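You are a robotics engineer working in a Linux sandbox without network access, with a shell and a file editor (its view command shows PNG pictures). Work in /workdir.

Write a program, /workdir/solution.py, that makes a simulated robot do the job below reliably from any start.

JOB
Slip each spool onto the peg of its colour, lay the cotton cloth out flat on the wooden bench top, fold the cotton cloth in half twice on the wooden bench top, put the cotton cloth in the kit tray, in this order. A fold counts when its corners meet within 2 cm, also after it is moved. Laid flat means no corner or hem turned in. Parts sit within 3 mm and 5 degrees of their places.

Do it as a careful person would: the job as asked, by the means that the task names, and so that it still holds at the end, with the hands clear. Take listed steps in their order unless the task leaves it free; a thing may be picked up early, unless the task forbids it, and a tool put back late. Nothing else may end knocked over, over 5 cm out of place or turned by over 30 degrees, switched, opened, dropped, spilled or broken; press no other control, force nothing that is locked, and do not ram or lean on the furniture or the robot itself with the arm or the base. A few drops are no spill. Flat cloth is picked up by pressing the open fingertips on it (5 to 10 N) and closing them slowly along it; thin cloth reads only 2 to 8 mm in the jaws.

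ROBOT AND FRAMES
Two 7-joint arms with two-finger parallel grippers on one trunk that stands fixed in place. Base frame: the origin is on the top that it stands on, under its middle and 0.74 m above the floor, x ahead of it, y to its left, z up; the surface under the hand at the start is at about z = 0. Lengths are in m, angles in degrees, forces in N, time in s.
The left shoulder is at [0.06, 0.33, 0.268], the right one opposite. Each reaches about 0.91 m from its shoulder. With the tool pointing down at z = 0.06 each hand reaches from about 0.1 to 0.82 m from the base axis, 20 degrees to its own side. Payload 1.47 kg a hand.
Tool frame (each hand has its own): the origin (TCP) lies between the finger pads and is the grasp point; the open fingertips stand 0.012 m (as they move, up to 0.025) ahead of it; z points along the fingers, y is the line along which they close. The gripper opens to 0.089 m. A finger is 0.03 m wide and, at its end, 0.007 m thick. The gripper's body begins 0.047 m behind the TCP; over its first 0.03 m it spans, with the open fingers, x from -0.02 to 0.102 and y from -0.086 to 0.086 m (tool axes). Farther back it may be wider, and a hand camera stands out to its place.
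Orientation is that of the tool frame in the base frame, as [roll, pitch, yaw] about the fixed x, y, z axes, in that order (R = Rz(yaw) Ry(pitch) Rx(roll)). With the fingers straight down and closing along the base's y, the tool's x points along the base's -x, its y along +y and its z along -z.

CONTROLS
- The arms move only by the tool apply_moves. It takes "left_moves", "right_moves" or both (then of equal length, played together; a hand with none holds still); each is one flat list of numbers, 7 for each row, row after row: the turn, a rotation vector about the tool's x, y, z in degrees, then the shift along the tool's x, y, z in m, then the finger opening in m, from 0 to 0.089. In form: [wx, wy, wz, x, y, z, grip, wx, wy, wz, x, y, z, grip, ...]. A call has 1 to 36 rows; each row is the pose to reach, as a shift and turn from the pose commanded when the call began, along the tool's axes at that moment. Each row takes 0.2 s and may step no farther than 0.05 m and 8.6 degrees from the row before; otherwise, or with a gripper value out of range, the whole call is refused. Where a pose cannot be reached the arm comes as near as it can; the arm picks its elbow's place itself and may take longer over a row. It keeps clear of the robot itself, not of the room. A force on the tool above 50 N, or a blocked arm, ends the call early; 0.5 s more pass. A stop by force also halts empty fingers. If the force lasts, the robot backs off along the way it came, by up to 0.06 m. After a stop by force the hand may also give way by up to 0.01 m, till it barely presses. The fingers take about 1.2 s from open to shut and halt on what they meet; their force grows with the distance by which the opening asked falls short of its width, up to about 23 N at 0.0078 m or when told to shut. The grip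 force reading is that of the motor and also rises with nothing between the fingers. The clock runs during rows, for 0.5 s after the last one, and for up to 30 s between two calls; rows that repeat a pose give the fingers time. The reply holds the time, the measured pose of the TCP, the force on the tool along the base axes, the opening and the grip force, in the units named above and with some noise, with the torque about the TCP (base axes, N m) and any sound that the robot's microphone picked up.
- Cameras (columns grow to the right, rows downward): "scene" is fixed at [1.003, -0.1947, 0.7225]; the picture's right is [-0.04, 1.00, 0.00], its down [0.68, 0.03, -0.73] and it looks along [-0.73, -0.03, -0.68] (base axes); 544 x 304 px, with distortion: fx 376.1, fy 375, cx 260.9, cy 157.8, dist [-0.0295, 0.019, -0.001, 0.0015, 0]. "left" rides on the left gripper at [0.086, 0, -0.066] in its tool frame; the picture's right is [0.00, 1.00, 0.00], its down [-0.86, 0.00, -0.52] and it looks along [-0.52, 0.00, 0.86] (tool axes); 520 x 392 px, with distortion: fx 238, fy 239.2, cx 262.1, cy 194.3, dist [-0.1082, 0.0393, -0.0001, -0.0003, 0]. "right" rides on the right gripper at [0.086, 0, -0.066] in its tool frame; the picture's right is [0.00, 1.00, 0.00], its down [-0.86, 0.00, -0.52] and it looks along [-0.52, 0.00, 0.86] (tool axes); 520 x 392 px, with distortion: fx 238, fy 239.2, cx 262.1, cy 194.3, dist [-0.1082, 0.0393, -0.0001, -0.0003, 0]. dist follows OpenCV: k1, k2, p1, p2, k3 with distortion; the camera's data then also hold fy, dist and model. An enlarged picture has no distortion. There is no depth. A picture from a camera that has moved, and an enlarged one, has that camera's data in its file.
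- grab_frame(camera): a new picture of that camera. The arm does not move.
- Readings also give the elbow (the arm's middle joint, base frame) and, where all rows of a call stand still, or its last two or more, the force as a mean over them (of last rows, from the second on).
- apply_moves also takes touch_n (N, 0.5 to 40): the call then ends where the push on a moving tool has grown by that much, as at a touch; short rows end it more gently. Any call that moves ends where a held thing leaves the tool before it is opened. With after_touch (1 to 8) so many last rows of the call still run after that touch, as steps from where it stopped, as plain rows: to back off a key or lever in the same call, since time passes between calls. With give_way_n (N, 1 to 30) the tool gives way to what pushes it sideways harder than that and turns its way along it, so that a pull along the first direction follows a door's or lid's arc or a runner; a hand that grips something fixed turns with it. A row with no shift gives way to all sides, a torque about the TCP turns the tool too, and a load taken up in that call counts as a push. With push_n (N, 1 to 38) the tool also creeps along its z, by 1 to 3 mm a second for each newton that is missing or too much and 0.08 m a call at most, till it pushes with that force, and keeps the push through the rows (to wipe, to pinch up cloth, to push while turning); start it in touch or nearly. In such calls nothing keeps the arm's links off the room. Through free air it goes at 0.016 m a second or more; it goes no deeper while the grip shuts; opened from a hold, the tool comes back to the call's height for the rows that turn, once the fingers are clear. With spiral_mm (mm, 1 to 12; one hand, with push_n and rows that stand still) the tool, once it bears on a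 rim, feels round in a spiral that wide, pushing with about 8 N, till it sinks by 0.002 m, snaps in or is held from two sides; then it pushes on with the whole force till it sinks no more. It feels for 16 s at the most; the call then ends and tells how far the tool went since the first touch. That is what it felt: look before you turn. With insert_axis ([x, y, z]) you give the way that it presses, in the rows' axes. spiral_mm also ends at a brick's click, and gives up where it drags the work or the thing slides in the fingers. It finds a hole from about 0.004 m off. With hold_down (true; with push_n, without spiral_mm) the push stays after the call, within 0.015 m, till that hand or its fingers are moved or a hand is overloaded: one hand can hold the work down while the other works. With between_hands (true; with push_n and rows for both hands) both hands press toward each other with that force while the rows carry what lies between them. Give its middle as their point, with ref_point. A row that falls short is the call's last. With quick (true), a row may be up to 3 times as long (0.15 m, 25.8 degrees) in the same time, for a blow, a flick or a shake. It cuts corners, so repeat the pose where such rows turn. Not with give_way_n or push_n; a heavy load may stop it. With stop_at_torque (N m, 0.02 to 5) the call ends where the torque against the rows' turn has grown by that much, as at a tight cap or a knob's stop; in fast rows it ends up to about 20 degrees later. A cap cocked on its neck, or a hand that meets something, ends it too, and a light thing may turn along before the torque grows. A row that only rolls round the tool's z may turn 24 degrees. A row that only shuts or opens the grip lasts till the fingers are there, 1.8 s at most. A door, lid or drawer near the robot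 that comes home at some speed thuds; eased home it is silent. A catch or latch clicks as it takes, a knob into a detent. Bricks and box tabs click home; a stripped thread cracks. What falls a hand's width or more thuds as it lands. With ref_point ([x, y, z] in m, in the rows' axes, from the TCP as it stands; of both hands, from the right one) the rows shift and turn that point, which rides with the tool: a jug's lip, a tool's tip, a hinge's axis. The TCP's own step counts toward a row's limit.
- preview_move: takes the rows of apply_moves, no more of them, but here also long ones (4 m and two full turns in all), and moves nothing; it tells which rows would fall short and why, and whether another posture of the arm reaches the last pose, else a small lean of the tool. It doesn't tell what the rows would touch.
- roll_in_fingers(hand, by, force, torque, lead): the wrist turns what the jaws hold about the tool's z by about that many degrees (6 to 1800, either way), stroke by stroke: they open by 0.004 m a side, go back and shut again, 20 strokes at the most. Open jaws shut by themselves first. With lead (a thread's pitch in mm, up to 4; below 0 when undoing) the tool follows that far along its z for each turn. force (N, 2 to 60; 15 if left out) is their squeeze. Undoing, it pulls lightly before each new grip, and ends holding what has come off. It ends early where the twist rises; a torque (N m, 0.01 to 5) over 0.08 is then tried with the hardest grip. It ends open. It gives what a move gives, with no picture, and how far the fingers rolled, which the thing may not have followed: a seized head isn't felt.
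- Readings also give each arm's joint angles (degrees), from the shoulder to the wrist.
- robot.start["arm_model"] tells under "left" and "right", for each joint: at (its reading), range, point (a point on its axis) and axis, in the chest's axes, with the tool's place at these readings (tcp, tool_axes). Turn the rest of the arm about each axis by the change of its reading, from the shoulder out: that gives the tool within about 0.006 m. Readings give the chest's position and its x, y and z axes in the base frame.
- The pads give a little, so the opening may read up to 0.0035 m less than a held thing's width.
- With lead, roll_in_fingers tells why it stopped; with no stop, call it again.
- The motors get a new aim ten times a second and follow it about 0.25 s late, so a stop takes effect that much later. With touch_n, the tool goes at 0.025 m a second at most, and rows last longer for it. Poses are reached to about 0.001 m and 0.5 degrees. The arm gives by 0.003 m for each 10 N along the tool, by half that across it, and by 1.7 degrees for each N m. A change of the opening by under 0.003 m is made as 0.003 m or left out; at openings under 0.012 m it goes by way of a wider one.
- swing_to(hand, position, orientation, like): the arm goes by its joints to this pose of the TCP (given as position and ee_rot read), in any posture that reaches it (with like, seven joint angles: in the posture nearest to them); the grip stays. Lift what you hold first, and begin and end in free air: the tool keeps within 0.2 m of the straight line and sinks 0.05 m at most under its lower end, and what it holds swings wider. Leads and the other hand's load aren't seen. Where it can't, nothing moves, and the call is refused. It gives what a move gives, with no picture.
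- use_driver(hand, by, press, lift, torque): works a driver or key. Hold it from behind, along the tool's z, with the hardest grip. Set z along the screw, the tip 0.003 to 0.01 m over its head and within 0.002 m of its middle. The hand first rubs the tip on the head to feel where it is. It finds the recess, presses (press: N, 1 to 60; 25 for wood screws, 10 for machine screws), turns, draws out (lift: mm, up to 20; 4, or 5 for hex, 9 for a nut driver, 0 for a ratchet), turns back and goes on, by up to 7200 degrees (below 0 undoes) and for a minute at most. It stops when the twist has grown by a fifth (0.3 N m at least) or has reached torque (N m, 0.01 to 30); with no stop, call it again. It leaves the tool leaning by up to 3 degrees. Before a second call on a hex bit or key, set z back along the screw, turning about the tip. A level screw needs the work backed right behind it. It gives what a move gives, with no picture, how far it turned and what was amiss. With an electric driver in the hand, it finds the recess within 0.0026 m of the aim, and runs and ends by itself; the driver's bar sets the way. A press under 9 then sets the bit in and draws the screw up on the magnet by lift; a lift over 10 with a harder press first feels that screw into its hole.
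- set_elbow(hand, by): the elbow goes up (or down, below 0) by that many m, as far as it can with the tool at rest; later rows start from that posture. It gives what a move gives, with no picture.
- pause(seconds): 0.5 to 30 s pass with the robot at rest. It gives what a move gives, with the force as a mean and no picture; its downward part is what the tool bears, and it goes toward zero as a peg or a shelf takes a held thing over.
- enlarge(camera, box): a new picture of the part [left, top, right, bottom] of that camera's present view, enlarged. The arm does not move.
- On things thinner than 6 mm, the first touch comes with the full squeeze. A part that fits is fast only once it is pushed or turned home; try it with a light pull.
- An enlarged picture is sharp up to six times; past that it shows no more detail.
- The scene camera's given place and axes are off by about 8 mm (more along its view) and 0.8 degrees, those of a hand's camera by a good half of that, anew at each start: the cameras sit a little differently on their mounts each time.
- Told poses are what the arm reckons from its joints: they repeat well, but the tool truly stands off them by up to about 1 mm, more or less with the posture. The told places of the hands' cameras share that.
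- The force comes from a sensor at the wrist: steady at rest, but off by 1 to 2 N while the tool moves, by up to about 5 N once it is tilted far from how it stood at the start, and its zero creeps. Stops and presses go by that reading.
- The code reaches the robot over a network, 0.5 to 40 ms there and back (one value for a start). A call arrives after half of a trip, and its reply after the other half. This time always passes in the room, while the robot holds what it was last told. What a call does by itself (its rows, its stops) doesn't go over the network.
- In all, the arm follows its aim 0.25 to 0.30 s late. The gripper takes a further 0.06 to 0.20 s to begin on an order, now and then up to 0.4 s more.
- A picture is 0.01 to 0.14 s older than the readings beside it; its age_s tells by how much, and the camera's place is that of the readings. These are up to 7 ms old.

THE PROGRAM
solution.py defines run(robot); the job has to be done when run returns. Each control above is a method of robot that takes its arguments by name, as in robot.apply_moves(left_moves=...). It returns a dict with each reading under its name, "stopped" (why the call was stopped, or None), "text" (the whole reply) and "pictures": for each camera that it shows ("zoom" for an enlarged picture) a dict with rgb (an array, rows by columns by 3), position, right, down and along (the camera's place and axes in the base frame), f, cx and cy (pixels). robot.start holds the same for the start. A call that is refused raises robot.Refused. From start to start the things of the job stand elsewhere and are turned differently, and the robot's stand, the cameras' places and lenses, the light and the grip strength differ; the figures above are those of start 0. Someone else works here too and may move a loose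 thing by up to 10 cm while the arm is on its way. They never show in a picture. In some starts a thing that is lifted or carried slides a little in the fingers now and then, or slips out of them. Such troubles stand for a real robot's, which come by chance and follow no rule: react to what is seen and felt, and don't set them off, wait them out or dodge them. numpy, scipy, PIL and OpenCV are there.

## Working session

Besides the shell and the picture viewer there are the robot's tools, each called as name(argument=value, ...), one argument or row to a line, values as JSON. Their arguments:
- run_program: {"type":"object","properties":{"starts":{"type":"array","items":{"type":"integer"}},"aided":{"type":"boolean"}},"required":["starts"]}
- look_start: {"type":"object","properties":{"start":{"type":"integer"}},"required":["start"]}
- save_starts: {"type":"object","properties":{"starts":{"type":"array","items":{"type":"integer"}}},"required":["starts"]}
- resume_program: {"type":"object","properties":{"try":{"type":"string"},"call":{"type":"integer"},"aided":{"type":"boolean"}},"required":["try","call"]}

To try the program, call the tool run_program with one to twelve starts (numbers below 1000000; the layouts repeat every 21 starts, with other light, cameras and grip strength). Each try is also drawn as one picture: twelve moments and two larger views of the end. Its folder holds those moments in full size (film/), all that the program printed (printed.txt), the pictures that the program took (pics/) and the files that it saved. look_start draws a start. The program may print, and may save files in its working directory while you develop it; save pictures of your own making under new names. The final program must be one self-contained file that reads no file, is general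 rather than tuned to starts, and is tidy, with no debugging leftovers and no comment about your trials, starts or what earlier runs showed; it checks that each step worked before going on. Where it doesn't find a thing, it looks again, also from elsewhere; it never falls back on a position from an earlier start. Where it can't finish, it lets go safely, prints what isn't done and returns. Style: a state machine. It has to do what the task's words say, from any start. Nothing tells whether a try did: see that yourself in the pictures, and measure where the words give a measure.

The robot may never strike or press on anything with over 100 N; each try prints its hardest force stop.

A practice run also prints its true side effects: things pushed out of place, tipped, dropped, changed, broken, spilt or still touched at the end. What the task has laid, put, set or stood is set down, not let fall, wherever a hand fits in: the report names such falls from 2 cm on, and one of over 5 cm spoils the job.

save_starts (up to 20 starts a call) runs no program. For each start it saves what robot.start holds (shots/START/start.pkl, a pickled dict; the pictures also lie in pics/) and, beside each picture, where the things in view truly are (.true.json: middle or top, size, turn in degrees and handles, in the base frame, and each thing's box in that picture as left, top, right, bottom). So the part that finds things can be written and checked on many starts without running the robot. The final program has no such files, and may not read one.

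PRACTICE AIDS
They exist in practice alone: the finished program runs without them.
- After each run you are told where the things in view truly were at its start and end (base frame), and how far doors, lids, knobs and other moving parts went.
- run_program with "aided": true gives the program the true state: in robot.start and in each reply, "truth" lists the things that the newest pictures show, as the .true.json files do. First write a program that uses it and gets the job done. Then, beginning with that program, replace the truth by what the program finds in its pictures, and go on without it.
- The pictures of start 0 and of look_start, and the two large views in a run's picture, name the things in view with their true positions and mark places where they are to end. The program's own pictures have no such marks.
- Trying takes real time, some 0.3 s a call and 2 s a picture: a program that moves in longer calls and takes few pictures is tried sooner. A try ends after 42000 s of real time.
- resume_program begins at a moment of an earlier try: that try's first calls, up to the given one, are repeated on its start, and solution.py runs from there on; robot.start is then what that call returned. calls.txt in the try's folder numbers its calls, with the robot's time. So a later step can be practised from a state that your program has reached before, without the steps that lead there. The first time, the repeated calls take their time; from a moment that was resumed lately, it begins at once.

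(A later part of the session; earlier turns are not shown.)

```bash
cd /workdir; ls; ls runs | tail -20; wc -l src/*.py
```

```text
__pycache__
dev
pics
runs
shots
solution.py
src
src_027
start0
037_start67
037_start68
037_start70
037_start72
037_start73
037_start75
037_start78
037_start80
040_start101
040_start103
040_start62
040_start85
040_start88
040_start91
040_start92
040_start93
040_start94
040_start96
040_start97
040_start98
   466 src/a_arms.py
   225 src/b_sight.py
   130 src/c_kit.py
   157 src/d_outline.py
   146 src/e_bench.py
   138 src/f_spools.py
   310 src/g_cloth.py
   272 src/h_folds.py
   127 src/i_job.py
  1971 total
```

```bash
cd /workdir; cat src/a_arms.py src/b_sight.py
```

```text
"""Spools onto their pegs; cloth laid flat, folded twice and put in the kit tray."""
import collections
import contextlib
import copy
import itertools

import cv2
import numpy as np
from scipy import ndimage, optimize, spatial
from scipy.spatial.transform import Rotation

HANDS = ('left', 'right')
SIDE = {'left': 1, 'right': -1}
OTHER = {'left': 'right', 'right': 'left'}
OPEN = 0.089
DOWN = np.diag([-1.0, 1.0, -1.0])


# ---------------------------------------------------------------- small geometry

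def unit(v):
    v = np.asarray(v, float)
    return v / max(np.linalg.norm(v), 1e-12)


def perp(v):
    return np.array([-v[1], v[0]])


def bearing(v):
    return float(np.degrees(np.arctan2(v[1], v[0])))


def towards(angle):
    return np.array([np.cos(np.radians(angle)), np.sin(np.radians(angle))])


def wrap(angle):
    return (angle + 180.0) % 360.0 - 180.0


def dist(a, b):
    return float(np.linalg.norm(np.asarray(a) - np.asarray(b)))


def turn_between(a, b):
    return float(np.degrees(np.arccos(np.clip((np.trace(a.T @ b) - 1) / 2, -1, 1))))


def tool_axes(yaw, lean_x=0.0, lean_y=0.0):
    """Fingers down, the hand camera looking towards `yaw`; then the fingers lean towards x and y."""
    lean, turn = Rotation.from_rotvec([[lean_y, -lean_x, 0], [0, 0, yaw]], degrees=True).as_matrix()
    return lean @ turn @ DOWN


def finger_reach(grip):
    """How far the fingertips stand ahead of the TCP at this opening."""
    return 0.0245 - 0.0125 * np.clip((grip - 0.035) / 0.054, 0, 1) ** 1.6


def fingertips(pose):
    """From the TCP to the middle between the fingertips, at the height of their lowest edge."""
    rot = tool_axes(*pose[3:6])
    return finger_reach(pose[6]) * rot[:, 2] - [0, 0, 0.012 * abs(rot[2, 0]) + (pose[6] / 2 + 0.006) * abs(rot[2, 1])]


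def at_height(way, z, **more):
    return dict(way, tip=[*way['tip'][:2], z], **more)


class Trouble(Exception):
    """A step did not go as planned; the state machine looks again and decides anew."""


# ---------------------------------------------------------------- the arms

class Arm:
    """Kinematics of one arm, and its shape as a set of balls."""
    LINKS = [.065, .065, .07, .055, .055, .055, .065, .06, .05, .05, .05, .055, .05, .06, .056, .056]
    BODY = np.array([[0, 0, -.19, .048], [0, .04, -.165, .028], [0, .018, -.135, .04], [0, -.018, -.135, .04], [0, .022, -.09, .034],
                     [0, -.022, -.09, .034], [-.028, 0, -.11, .034], [.093, 0, -.073, .025], [.06, 0, -.1, .022]])
    FINGERS = np.array([[i * x, j * y, z, r] for i in (1, -1) for j in (1, -1)
                        for x, y, z, r in ((.009, .003, -.006, .009), (.008, .008, -.02, .012), (.004, .014, -.038, .016), (.001, .02, -.06, .022))])
    RADII = np.r_[LINKS, BODY[:, 3], FINGERS[:, 3]]
    HAND, PALM = slice(16, None), slice(16, 25)
    LENGTH = 0.247
    WRIST_BEND = -8, 124

    def __init__(self, hand, model, chest):
        self.hand = hand
        self.at = np.array(model['at'])
        self.low, self.high = np.array(model['range']).T
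        self.axis = np.array([unit(a) for a in model['axis']])
        self.point = np.array(model['point']) + chest
        self.tcp = np.array(model['tcp']) + chest
        self.tool = Rotation.from_matrix(np.array(model['tool_axes']).T).as_matrix()
        self.base = self.point[0, :2]

    def forward(self, q):
        turns = Rotation.from_rotvec(self.axis * (q - self.at)[:, None], degrees=True).as_matrix()
        rot, shift, points, axes = np.eye(3), np.zeros(3), [], []
        for turn, axis, point in zip(turns, self.axis, self.point):
            points.append(rot @ point + shift)
            axes.append(rot @ axis)
            shift = shift + rot @ (point - turn @ point)
            rot = rot @ turn
        return np.array(points), np.array(axes), rot @ self.tcp + shift, rot @ self.tool

    def inverse(self, q, position, rot, steps=12, free=1.0):
        """The joints that reach the pose with the least motion from q, or None. `free` is zero for joints that are to stay."""
        q = np.array(q, float)
        for _ in range(steps):
            points, axes, here, now = self.forward(q)
            error = np.r_[position - here, 0.3 * Rotation.from_matrix(rot @ now.T).as_rotvec()]
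            if np.linalg.norm(error) < 5e-4:
                return q
            jac = np.vstack([np.cross(axes, position - points).T, 0.3 * axes.T]) * free
            step = np.degrees(jac.T @ np.linalg.solve(jac @ jac.T + 1e-5 * np.eye(6), error))
            q += step * min(1.0, 20 / np.abs(step).max())
        return None

    def excess(self, q, margin=True):
        """How far each joint is outside its range; with a margin, outside the range in which it moves easily."""
        low, high = self.low + 4 * margin, self.high - 4 * margin
        if margin:
            low[5], high[5] = self.WRIST_BEND
        return np.maximum(low - q, q - high)

    def balls(self, q, grip):
        points, axes, tcp, rot = self.forward(q)
        shoulder, upper, elbow, wrist = points[0], points[2], points[3], points[4]
        bend = wrist + axes[4] * ((elbow - wrist) @ axes[4])
        top = tcp + rot[:, 2] * ((wrist - tcp) @ rot[:, 2])
        links = [shoulder * [1, 1, 0.2], shoulder * [1, 1, 0.6], shoulder,
                 0.67 * shoulder + 0.33 * upper, 0.33 * shoulder + 0.67 * upper, upper, elbow, bend,
                 0.75 * bend + 0.25 * wrist, 0.5 * (bend + wrist), 0.25 * bend + 0.75 * wrist, wrist, top,
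                 elbow + 0.09 * SIDE[self.hand] * axes[3], shoulder + 0.042 * axes[1], shoulder - 0.042 * axes[1]]
        fingers = self.FINGERS[:, :3] + np.sign(self.FINGERS[:, :3]) * [0, grip / 2, 0] + [0, 0, finger_reach(grip)]
        hand = np.vstack([self.BODY[:, :3] * [1, SIDE[self.hand], 1], fingers])
        return np.vstack([links, tcp + hand @ rot.T])

    def azimuth(self, position):
        return bearing(position[:2] - self.base)

    def ease(self, pose, recline):
        """Leans the tool so that the arm is not stretched out, nor its upper part reclined by more than this."""
        pose = pose.copy()
        for _ in range(30):
            along = tool_axes(*pose[3:6])[:, 2]
            top = pose[:3] - self.LENGTH * along - self.point[0]
            out = unit(top[:2])
            wrist = np.array([np.linalg.norm(top[:2]), top[2]]) - 0.076 * unit([-along[2], along[:2] @ out])
            span = np.linalg.norm(wrist)
            opening = np.arccos(np.clip((span ** 2 - 0.0347) / (0.5954 * span), -1, 1))
            back = np.degrees(np.arctan2(wrist[1], wrist[0]) + opening) - 79.8
            if span > 0.632:
                pose[4:6] += 2 * out
            elif back > recline or span < 0.146:
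                pose[4:6] -= 2 * out
            else:
                break
        return pose


class Rig:
    """Moves the two arms through waypoints, after playing each path through on the arm model.

    A pose is [x, y, z, yaw, lean_x, lean_y, opening]. A waypoint is a dict of what changes:
    p (place), tip (place of the fingertips), z, by (shift), yaw, lean, grip; rows and step slow it down; ease lets the tool lean.
    """
    REAR_LIMIT = -0.175
    RACK_FRONT = 0.08
    ELBOW_SWAY = 0.14
    SWING_HEIGHT = 0.16
    POLE = np.array([[0.0, 0.0, z, r] for z, r in [(.04, .06), (.1, .06)] + [(z, .03) for z in np.arange(.15, .9, .04)]])

    def __init__(self, robot):
        self.robot = robot
        self.now = robot.start
        chest = np.array(self.now['chest position'])
        self.arm = {h: Arm(h, self.now['arm_model'][h], chest) for h in HANDS}
        self.grip = {h: min(self.width(h), OPEN) for h in HANDS}
        self.front, self.right_edge = 0.75, -0.47
        self.things = self.POLE
        self.barred = []

    def call(self, control, **arguments):
        try:
            reply = getattr(self.robot, control)(**arguments)
        except self.robot.Refused as refusal:
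            raise Trouble(f'{control} was refused: {refusal}')
        if 'left_position' in reply:
            self.now = reply
        return reply

    def position(self, hand):
        return np.array(self.now[hand + '_position'], float)

    def axes(self, hand):
        return Rotation.from_euler('xyz', self.now[hand + '_ee_rot'], degrees=True).as_matrix()

    def joints(self, hand):
        return np.array(self.now[hand + '_joint angles'], float)

    def width(self, hand):
        return self.now[hand + '_width']

    def empty(self, hand):
        """Whether the fingers are shut on nothing."""
        return self.grip[hand] < 0.004 and self.width(hand) < 0.001

    def pose(self, hand):
        rot = self.axes(hand)
        lean = unit(rot[:2, 2]) * np.degrees(np.arccos(np.clip(-rot[2, 2], -1, 1)))
        upright = DOWN @ tool_axes(0, *lean).T @ rot @ DOWN
        return np.array([*self.position(hand), bearing(upright[:, 0]), *lean, self.grip[hand]])

    def state(self):
        return {h: (self.pose(h), self.joints(h)) for h in HANDS}

    def _next_pose(self, hand, pose, way, recline):
        arm, goal = self.arm[hand], pose.copy()
        aim = np.add(way.get('p', way.get('tip', goal[:3])), way.get('by', 0.0))
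        aim[2] = way.get('z', aim[2])
        goal[4:6] = way.get('lean', goal[4:6])
        goal[6] = way.get('grip', goal[6])
        goal[3] += wrap(way.get('yaw', goal[3]) - goal[3])
        for _ in range(2 if way.get('ease') else 0):
            goal[:3] = aim - ('tip' in way) * fingertips(goal)
            goal = arm.ease(goal, recline)
        goal[:3] = aim - ('tip' in way) * fingertips(goal)
        return goal

    def pose_at(self, hand, way, recline=29):
        """The pose at a waypoint, whatever the pose before it."""
        return self._next_pose(hand, np.r_[self.pose(hand)[:4], 0, 0, self.grip[hand]], way, recline)

    def gap(self, balls):
        """How far the arms are from each other, from the bench and what stands on it, from the wall and rack behind, and from swaying out."""
        radii = Arm.RADII
        apart = spatial.distance.cdist(balls['left'], balls['right']) - radii[:, None] - radii - 0.012
        apart[Arm.HAND, Arm.HAND] += 0.012
        gaps = [apart.min()]
        beside = np.maximum(balls['right'][:, :2] - [self.RACK_FRONT, self.right_edge - 0.015], 0)
        gaps.append((np.linalg.norm(beside, axis=1) - radii).min())
        for own in balls.values():
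            gaps.append((own[:, 0] - radii).min() - self.REAR_LIMIT)
            gaps.append((np.linalg.norm(np.maximum(own[Arm.PALM, ::2] - [self.front, 0], 0), axis=1) - radii[Arm.PALM]).min())
            gaps.append(self.ELBOW_SWAY - abs((own[5, :2] - own[2, :2]) @ perp(unit(own[11, :2] - own[2, :2]))))
            gaps.append((spatial.distance.cdist(own, self.things[:, :3]) - radii[:, None] - self.things[:, 3]).min())
            gaps.append((np.linalg.norm(own[Arm.HAND, None] - own[:3], axis=2) - radii[Arm.HAND, None] - radii[:3]).min() + 0.015)
        return min(gaps)

    @contextlib.contextmanager
    def minding(self, balls):
        """For a while, paths keep clear of these balls too."""
        before, self.things = self.things, np.vstack([self.things, balls])
        try:
            yield
        finally:
            self.things = before

    def plan(self, ways, state=None, margin=True):
        """Rows for the hands and the state after them, or None if the path cannot be followed safely.

        Paths are chosen with a margin, so that small errors in the state do not bar them later.
        """
        ways = {h: [w] if isinstance(w, dict) else w for h, w in ways.items()}
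        eased = any(way.get('ease') for own in ways.values() for way in own)
        for recline in (29, 21, 12) if eased else (29,):
            planned = self._play(ways, dict(state or self.state()), recline, margin)
            if planned:
                return planned
        return None

    def _play(self, ways, state, recline, margin, step=0.047, turn=7.7):
        balls = {h: self.arm[h].balls(state[h][1], state[h][0][6]) for h in HANDS}
        least = min(0.0, self.gap(balls) - 0.004) - (0 if margin else 0.008)
        slack = {h: np.maximum(self.arm[h].excess(state[h][1], margin) + 2, 0) for h in ways}
        rows = {h: [] for h in ways}
        for index in range(max(map(len, ways.values()))):
            legs, count = {}, 1
            for hand, own in ways.items():
                way = own[index] if index < len(own) else {}
                pose = state[hand][0]
                change = self._next_pose(hand, pose, way, recline) - pose
                swept = 10 * turn_between(*(tool_axes(*(pose + t * change)[3:6]) for t in (0.45, 0.55)))
                count = max(count, way.get('rows', 1), int(np.ceil(swept / turn)),
                            int(np.ceil(np.linalg.norm(change[:3]) / way.get('step', step))))
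                legs[hand] = pose, change
            for k in range(1, count + 1):
                for hand, (pose, change) in legs.items():
                    row = pose + change * k / count
                    rows[hand].append(row)
                    if k % 2 == 0 or k == count:
                        q = self.arm[hand].inverse(state[hand][1], row[:3], tool_axes(*row[3:6]))
                        if q is None or np.any(self.arm[hand].excess(q, margin) > slack[hand]):
                            return None
                        state[hand] = row, q
                        balls[hand] = self.arm[hand].balls(q, row[6])
                if (k % 2 == 0 or k == count) and self.gap(balls) < least:
                    return None
        return rows, state

    def can(self, *stages, state=None):
        """The state after these stages of waypoints, or None."""
        state = state or self.state()
        for ways in stages:
            planned = self.plan(ways, state)
            if planned is None:
                return None
            state = planned[1]
        return state

    def move(self, ways, **options):
        """Follows the waypoints, going on if a thing reported lost is still held. Returns why the motion was stopped, or None."""
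        planned = self.plan(ways) or self.plan(ways, margin=False)
        if planned is None:
            raise Trouble('no safe path')
        rows, alarms = {hand: np.array(own) for hand, own in planned[0].items()}, 0
        while any(map(len, rows.values())):
            stopped, done = self._send({hand: own[:36] for hand, own in rows.items()}, options), 36
            if stopped:
                alarms += 1
                if 'left the tool' not in stopped or alarms > 3 or any(map(self.empty, rows)):
                    return stopped
                done = sum(np.linalg.norm(own[:36, :3] - self.position(hand), axis=1) for hand, own in rows.items()).argmin()
            rows = {hand: own[done:] for hand, own in rows.items()}
        return None

    def _send(self, rows, options):
        moves = {}
        for hand, own in rows.items():
            rot, here, flat = self.axes(hand), self.position(hand), []
< truncated lines 335-397 >
...."""
        orientation = Rotation.from_matrix(tool_axes(*pose[3:6])).as_euler('xyz', degrees=True)
        try:
            reply = self.call('swing_to', hand=hand, position=pose[:3].tolist(), orientation=orientation.tolist(), like=q.tolist())
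        except Trouble:
            self.barred.append((hand, q))
            return False
        if reply['stopped']:
            raise Trouble(reply['stopped'])
        return True

    def _lifts(self, hands, z):
        """Stages that take those of the hands up that are lower than z, and the state after them."""
        stages, state = [], self.state()
        for hand in hands:
            if state[hand][0][2] < z - 0.01:
                outward = 0.04 * towards(self.arm[hand].azimuth(state[hand][0]))
                for more in ({}, dict(lean=(0, 0)), dict(by=[*-outward, 0]), dict(by=[*outward, 0])):
                    stage = {hand: dict(z=z, ease=True, **more)}
                    after = self.can(stage, state=state)
                    if after:
                        stages, state = stages + [stage], after
                        break
        return stages, state

    def rise(self, hands, z):
        """Lifts low hands. One that is stopped on its way up draws back towards its own side."""
        for stage in self._lifts(hands, z)[0]:
            stopped = self.move(stage)
            if stopped:
                self.move({hand: dict(by=[0, 0.07 * SIDE[hand], 0.01]) for hand in stage})
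                raise Trouble(stopped)

    def reach(self, ways, *stages):
        """Takes empty hands through free air to these waypoints, elbows up, if the stages can follow. Returns whether it did."""
        goal = self.stance(ways)
        if not goal or not self.can(*stages, state=goal):
            return False
        final = {h: dict(p=goal[h][0][:3], yaw=goal[h][0][3], lean=goal[h][0][4:6], grip=goal[h][0][6]) for h in ways}
        after = self.can(final)
        if not (after and all(np.abs(after[h][1] - goal[h][1]).max() < 14 for h in ways) and self.can(*stages, state=after)):
            route = self._route(final, stages)
            if route is None:
                return False
            self.rise(final, self.SWING_HEIGHT)
            if not all(self.swing(*swing) for swing in route):
                return self.reach(ways, *stages)
        final = {h: way for h, way in final.items() if dist(self.position(h), way['p']) > 0.003 or abs(self.grip[h] - way['grip']) > 0.002
                 or turn_between(self.axes(h), tool_axes(way['yaw'], *way['lean'])) > 2}
        if final:
            self.go(final)
        return True

    def _route(self, final, stages):
        """Swings that end near these waypoints, if need be by way of a roomy pose in front of the arm, or None."""
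        state = self._lifts(final, self.SWING_HEIGHT)[1]
        roomy = {h: np.array([0.52, 0.33 * SIDE[h], 0.28, 180, 0, 0, self.grip[h]]) for h in final}
        for back in (0.0, 0.06, -0.06):
            near = self.stance({h: dict(way, by=[*(-back * towards(self.arm[h].azimuth(way['p']))), 0], z=max(way['p'][2], self.SWING_HEIGHT),
                                        ease=way['p'][2] < self.SWING_HEIGHT) for h, way in final.items()})
            if not near or not self.can(final, *stages, state=near):
                continue
            moving = [h for h in final if np.abs(state[h][1] - near[h][1]).max() > 3]
            moving.sort(key=lambda h: -dist(near[h][0][:2], self.arm[OTHER[h]].base))
            for count, order in itertools.product(range(len(moving) + 1), itertools.permutations(moving)):
                for detour in itertools.permutations(moving, count):
                    route = [(h, roomy[h], self.posture(h, roomy[h])) for h in detour] + [(h, *near[h]) for h in order]
                    if self._swung(route, state):
                        return route
        return None


# ---------------------------------------------------------------- pictures

class View:
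    """A picture with the place of its camera. Its colours are scaled so that the bench's wood is (1, 1, 1).

    `fix` is the mounting error of the camera: a shift and a rotation vector in the frame of the tool.
    """

    def __init__(self, picture, tool, wood, fix=np.zeros(6)):
        self.picture, self.tool, self.wood = picture, tool, wood
        self.rgb = ((picture['rgb'] + 4.0) / wood).astype(np.float32)
        turn = tool @ Rotation.from_rotvec(fix[3:]).as_matrix() @ tool.T
        self.position = np.array(picture['position']) + tool @ fix[:3]
        self.axes = turn @ np.array([picture['right'], picture['down'], picture['along']], float).T
        self.matrix = np.array([[picture['f'], 0, picture['cx']], [0, picture.get('fy', picture['f']), picture['cy']], [0, 0, 1.0]])
        self.lens = np.array(picture.get('dist', np.zeros(5)), float)

    def placed(self, position, axes):
        other = copy.copy(self)
        other.position, other.axes = position, axes
        return other

    def refixed(self, fix):
        plain = np.array([self.picture[k] for k in ('right', 'down', 'along')], float).T
        return self.placed(self.picture['position'] + self.tool @ fix[:3],
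                           self.tool @ Rotation.from_rotvec(fix[3:]).as_matrix() @ self.tool.T @ plain)

    def project(self, points):
        seen = (np.asarray(points, float) - self.position) @ self.axes
        flat = seen[..., :2] / np.maximum(seen[..., 2:], 1e-3)
        x, y = np.moveaxis(np.clip(flat, -2, 2), -1, 0)
        k1, k2, p1, p2, k3 = self.lens
        r2 = x * x + y * y
        gain = 1 + r2 * (k1 + r2 * (k2 + r2 * k3))
        bent = np.stack([x * gain + 2 * p1 * x * y + p2 * (r2 + 2 * x * x), y * gain + p1 * (r2 + 2 * y * y) + 2 * p2 * x * y], -1)
        return bent * self.matrix.diagonal()[:2] + self.matrix[:2, 2]

    def ground(self, pixels):
        flat = cv2.undistortPoints(np.asarray(pixels, float).reshape(-1, 1, 2), self.matrix, self.lens)[:, 0]
        rays = np.c_[flat, np.ones(len(flat))] @ self.axes.T
        return self.position[:2] - rays[:, :2] * self.position[2] / np.minimum(rays[:, 2:], -1e-3)

    def middle(self):
        return self.ground([self.matrix[0, 2], 0.7 * self.matrix[1, 2]])[0]

    def sample(self, places, z):
        """The colours at these places (rows by columns by 2) and heights, and which of them are in the picture."""
        pixels = self.project(np.dstack([places, np.broadcast_to(z, places.shape[:2])])).astype(np.float32)
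        inside = np.all((pixels > 2) & (pixels < np.array(self.rgb.shape[1::-1]) - 3), axis=-1)
        rgb = cv2.remap(self.rgb, pixels[..., 0], pixels[..., 1], cv2.INTER_CUBIC)
        return np.where(inside[..., None], np.maximum(rgb, 0.02), np.float32(1)), inside


class Chart:
    """A raster over the bench: columns run along `heading`, rows along the direction 90 degrees to its left."""

    def __init__(self, centre, half, step, heading=0.0):
        self.centre, self.step = np.array(centre[:2], float), step
        self.axes = np.array([towards(heading), towards(heading + 90)])
        self.middle = np.round(np.broadcast_to(half, 2) / step)
        columns, rows = np.meshgrid(*(np.arange(2 * m + 1) for m in self.middle))
        self.points = self.place(np.stack([columns, rows], -1))

    def place(self, pixels):
        return self.centre + (np.asarray(pixels) - self.middle) * self.step @ self.axes

    def pixel(self, points):
        return (np.asarray(points) - self.centre) @ self.axes.T / self.step + self.middle

    def read(self, image, points):
        return ndimage.map_coordinates(image.astype(np.float32), np.moveaxis(self.pixel(points), -1, 0)[::-1], order=1)

    def ring_mean(self, image, inner, outer):
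        span = np.arange(-int(outer / self.step), int(outer / self.step) + 1) * self.step
        radius = np.hypot(span, span[:, None])
        ring = (radius >= inner) & (radius <= outer)
        return cv2.filter2D(image.astype(np.float32), -1, ring / ring.sum())

    def peaks(self, score, least, apart):
        best = (score > least) & (score == ndimage.maximum_filter(score, 2 * int(apart / self.step) + 1))
        found = []
        for point in self.points[best][np.argsort(-score[best])]:
            if all(dist(point, other) > apart for other in found):
                found.append(point)
        return found


def blur(image, sigma):
    return cv2.GaussianBlur(image.astype(np.float32), (0, 0), sigma)


def disc(radius):
    return cv2.getStructuringElement(cv2.MORPH_ELLIPSE, (2 * int(radius) + 1,) * 2)


def tint(rgb):
    return np.log(rgb[..., ::2] / rgb[..., 1:2])


def off_tint(rgb, wanted):
    return np.linalg.norm(tint(rgb) - wanted, axis=-1)


def is_wood(rgb):
    return (off_tint(rgb, (0, 0)) < 0.17) & (rgb[..., 1] > 0.4)


def wood_colour(rgb):
    """The colour of the wood in a raw picture, or None if there is too little of it."""
    red, green, blue = np.moveaxis(blur(rgb, 1.5), -1, 0)
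    wood = (red > 1.12 * blue) & (red > 1.02 * green) & (red < 1.5 * green) & (blue > 0.5 * red) & (red > 70) & (red < 250)
    return np.median(rgb[wood], axis=0) + 4.0 if wood.mean() > 0.2 else None


def wood_grain(chart, view):
    """The fine pattern of the wood as seen on the bench's plane, and where there is wood."""
    rgb, inside = view.sample(chart.points, 0.0)
    wood = cv2.erode((inside & is_wood(blur(rgb, 1))).astype(np.uint8), disc(2)).astype(np.float32)
    light = np.log(rgb[..., 1:].mean(-1))
    grain = (blur(light, 0.8) - blur(light * wood, 4) / (blur(wood, 4) + 1e-6)) * wood
    return np.clip(grain, -0.04, 0.04), wood > 0


def match_grain(chart, first, second, reach, size=14):
    """Patches of wood seen in both pictures: their places in each, and how firmly the grain pins them down."""
    (a, in_a), (b, in_b) = first, second
    both = cv2.blur((in_a & in_b).astype(np.float32), (2 * size + 1,) * 2)
    edge, found = size + reach, []
    for row, column in itertools.product(*(range(edge, length - edge, size) for length in a.shape)):
        if both[row, column] < 0.9:
            continue
        patch = a[row - size:row + size + 1, column - size:column + size + 1]
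        score = cv2.matchTemplate(b[row - edge:row + edge + 1, column - edge:column + edge + 1], patch, cv2.TM_CCOEFF_NORMED)
        i, j = np.unravel_index(score.argmax(), score.shape)
        if score[i, j] < 0.55 or not (0 < i < 2 * reach and 0 < j < 2 * reach):
            continue
        s = score[i - 1:i + 2, j - 1:j + 2].astype(float)
        cross = (s[2, 2] + s[0, 0] - s[2, 0] - s[0, 2]) / 4
        peak = -np.array([[s[1, 0] + s[1, 2] - 2 * s[1, 1], cross], [cross, s[0, 1] + s[2, 1] - 2 * s[1, 1]]])
        if np.linalg.eigvalsh(peak)[0] > 0.005:
            shift = np.linalg.solve(peak, [(s[1, 2] - s[1, 0]) / 2, (s[2, 1] - s[0, 1]) / 2]) + [j - reach, i - reach]
            found.append(([*chart.place([column, row]), 0], [*chart.place([column, row] + shift), 0],
                          np.linalg.cholesky(peak / (1.05 - s[1, 1])) / chart.step))
    return found


def calibrate(views, chart, bare):
    """The mounting error that makes the bare wood look the same in all views of a hand camera, or None."""
    fix = np.zeros(6)
    for reach in (12, 6, 3):
        now = [view.refixed(fix) for view in views]
        grains = [(grain, wood & bare) for grain, wood in (wood_grain(chart, view) for view in now)]
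        pairs = []
        for i, j in itertools.combinations(range(len(views)), 2):
            found = match_grain(chart, grains[i], grains[j], reach)
            if found:
                here, there, firm = map(np.array, zip(*found))
                pairs.append((i, j, now[i].project(here), now[j].project(there), firm))
        if not pairs:
            return None

        def misfit(guess):
            seen = [view.refixed(guess) for view in views]
            apart = [np.einsum('ni,nij->nj', seen[i].ground(a) - seen[j].ground(b), firm).ravel() for i, j, a, b, firm in pairs]
            return np.concatenate(apart + [guess / 0.04])

        for scale in (0.2 * reach, 0.05 * reach):
            fix = optimize.least_squares(misfit, fix, loss='cauchy', f_scale=scale, x_scale=0.01, ftol=1e-5).x
    agreeing = np.sum(np.abs(misfit(fix)).reshape(-1, 2).max(1) < 0.4)
    return fix if len(views) >= 3 and agreeing > 60 and np.abs(fix).max() < 0.04 else None


def bench_edges(views, chart):
    """The front and the right edge of the bench: beyond them, the wood of the floor shifts from view to view."""
    alike, power = 0.0, 0.0
    for (a, in_a), (b, in_b) in itertools.combinations([wood_grain(chart, view) for view in views], 2):
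        alike, power = alike + a * b, power + (a * a + b * b) / 2 * (in_a & in_b)
    vote = np.where(power > 0, blur(alike, 2) / (blur(power, 2) + 1e-9) - 0.4, -0.02)
    front, right = vote.shape[1] - 1, 0
    for _ in range(2):
        front = np.cumsum(vote[right:].sum(0)).argmax()
        right = len(vote) - 1 - np.cumsum(vote[::-1, :front].sum(1)).argmax()
    return chart.place([front, right]) + [-0.011, 0.015]


class Eyes:
    """The two hand cameras and the fixed one."""
    WOOD = np.array([205.0, 171.0, 140.0])

    def __init__(self, rig):
        self.rig = rig
        self.fix = {hand: np.zeros(6) for hand in HANDS}
        self.wood, self.mount = {}, {}

    def _view(self, hand, picture):
        wood = wood_colour(picture['rgb'])
        if wood is not None:
            self.wood[hand] = wood
        return View(picture, self.rig.axes(hand), self.wood.get(hand, self.WOOD), self.fix[hand])

    def scene(self):
        picture = self.rig.call('grab_frame', camera='scene')['pictures']['scene']
        wood = wood_colour(picture['rgb'])
        return View(picture, np.eye(3), self.WOOD if wood is None else wood)

    def wide(self, hand):
        view = self._view(hand, self.rig.call('grab_frame', camera=hand)['pictures'][hand])
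        plain = view.refixed(np.zeros(6))
        self.mount[hand] = plain.placed(view.tool.T @ (plain.position - self.rig.position(hand)), view.tool.T @ plain.axes)
        return view

    def close(self, hand, centre, half, heights=(0.0,)):
        """An enlarged picture of what lies within `half` of this place."""
        mount, tool = self.mount[hand], self.rig.axes(hand)
        camera = mount.placed(self.rig.position(hand) + tool @ mount.position, tool @ mount.axes)
        pixels = camera.project([[*(centre[:2] + half * towards(a)), z] for a in range(0, 360, 30) for z in heights])
        frame = np.array(mount.rgb.shape[1::-1])
        size = frame * np.clip((np.ptp(pixels, axis=0) / frame).max(), 0.17, 1.0)
        corner = np.clip((pixels.min(0) + pixels.max(0) - size) / 2, 0, frame - size)
        if size[0] > 0.85 * frame[0]:
            return self.wide(hand)
        box = [int(v) for v in (*corner, *(corner + size))]
        return self._view(hand, self.rig.call('enlarge', camera=hand, box=box)['pictures']['zoom'])
```

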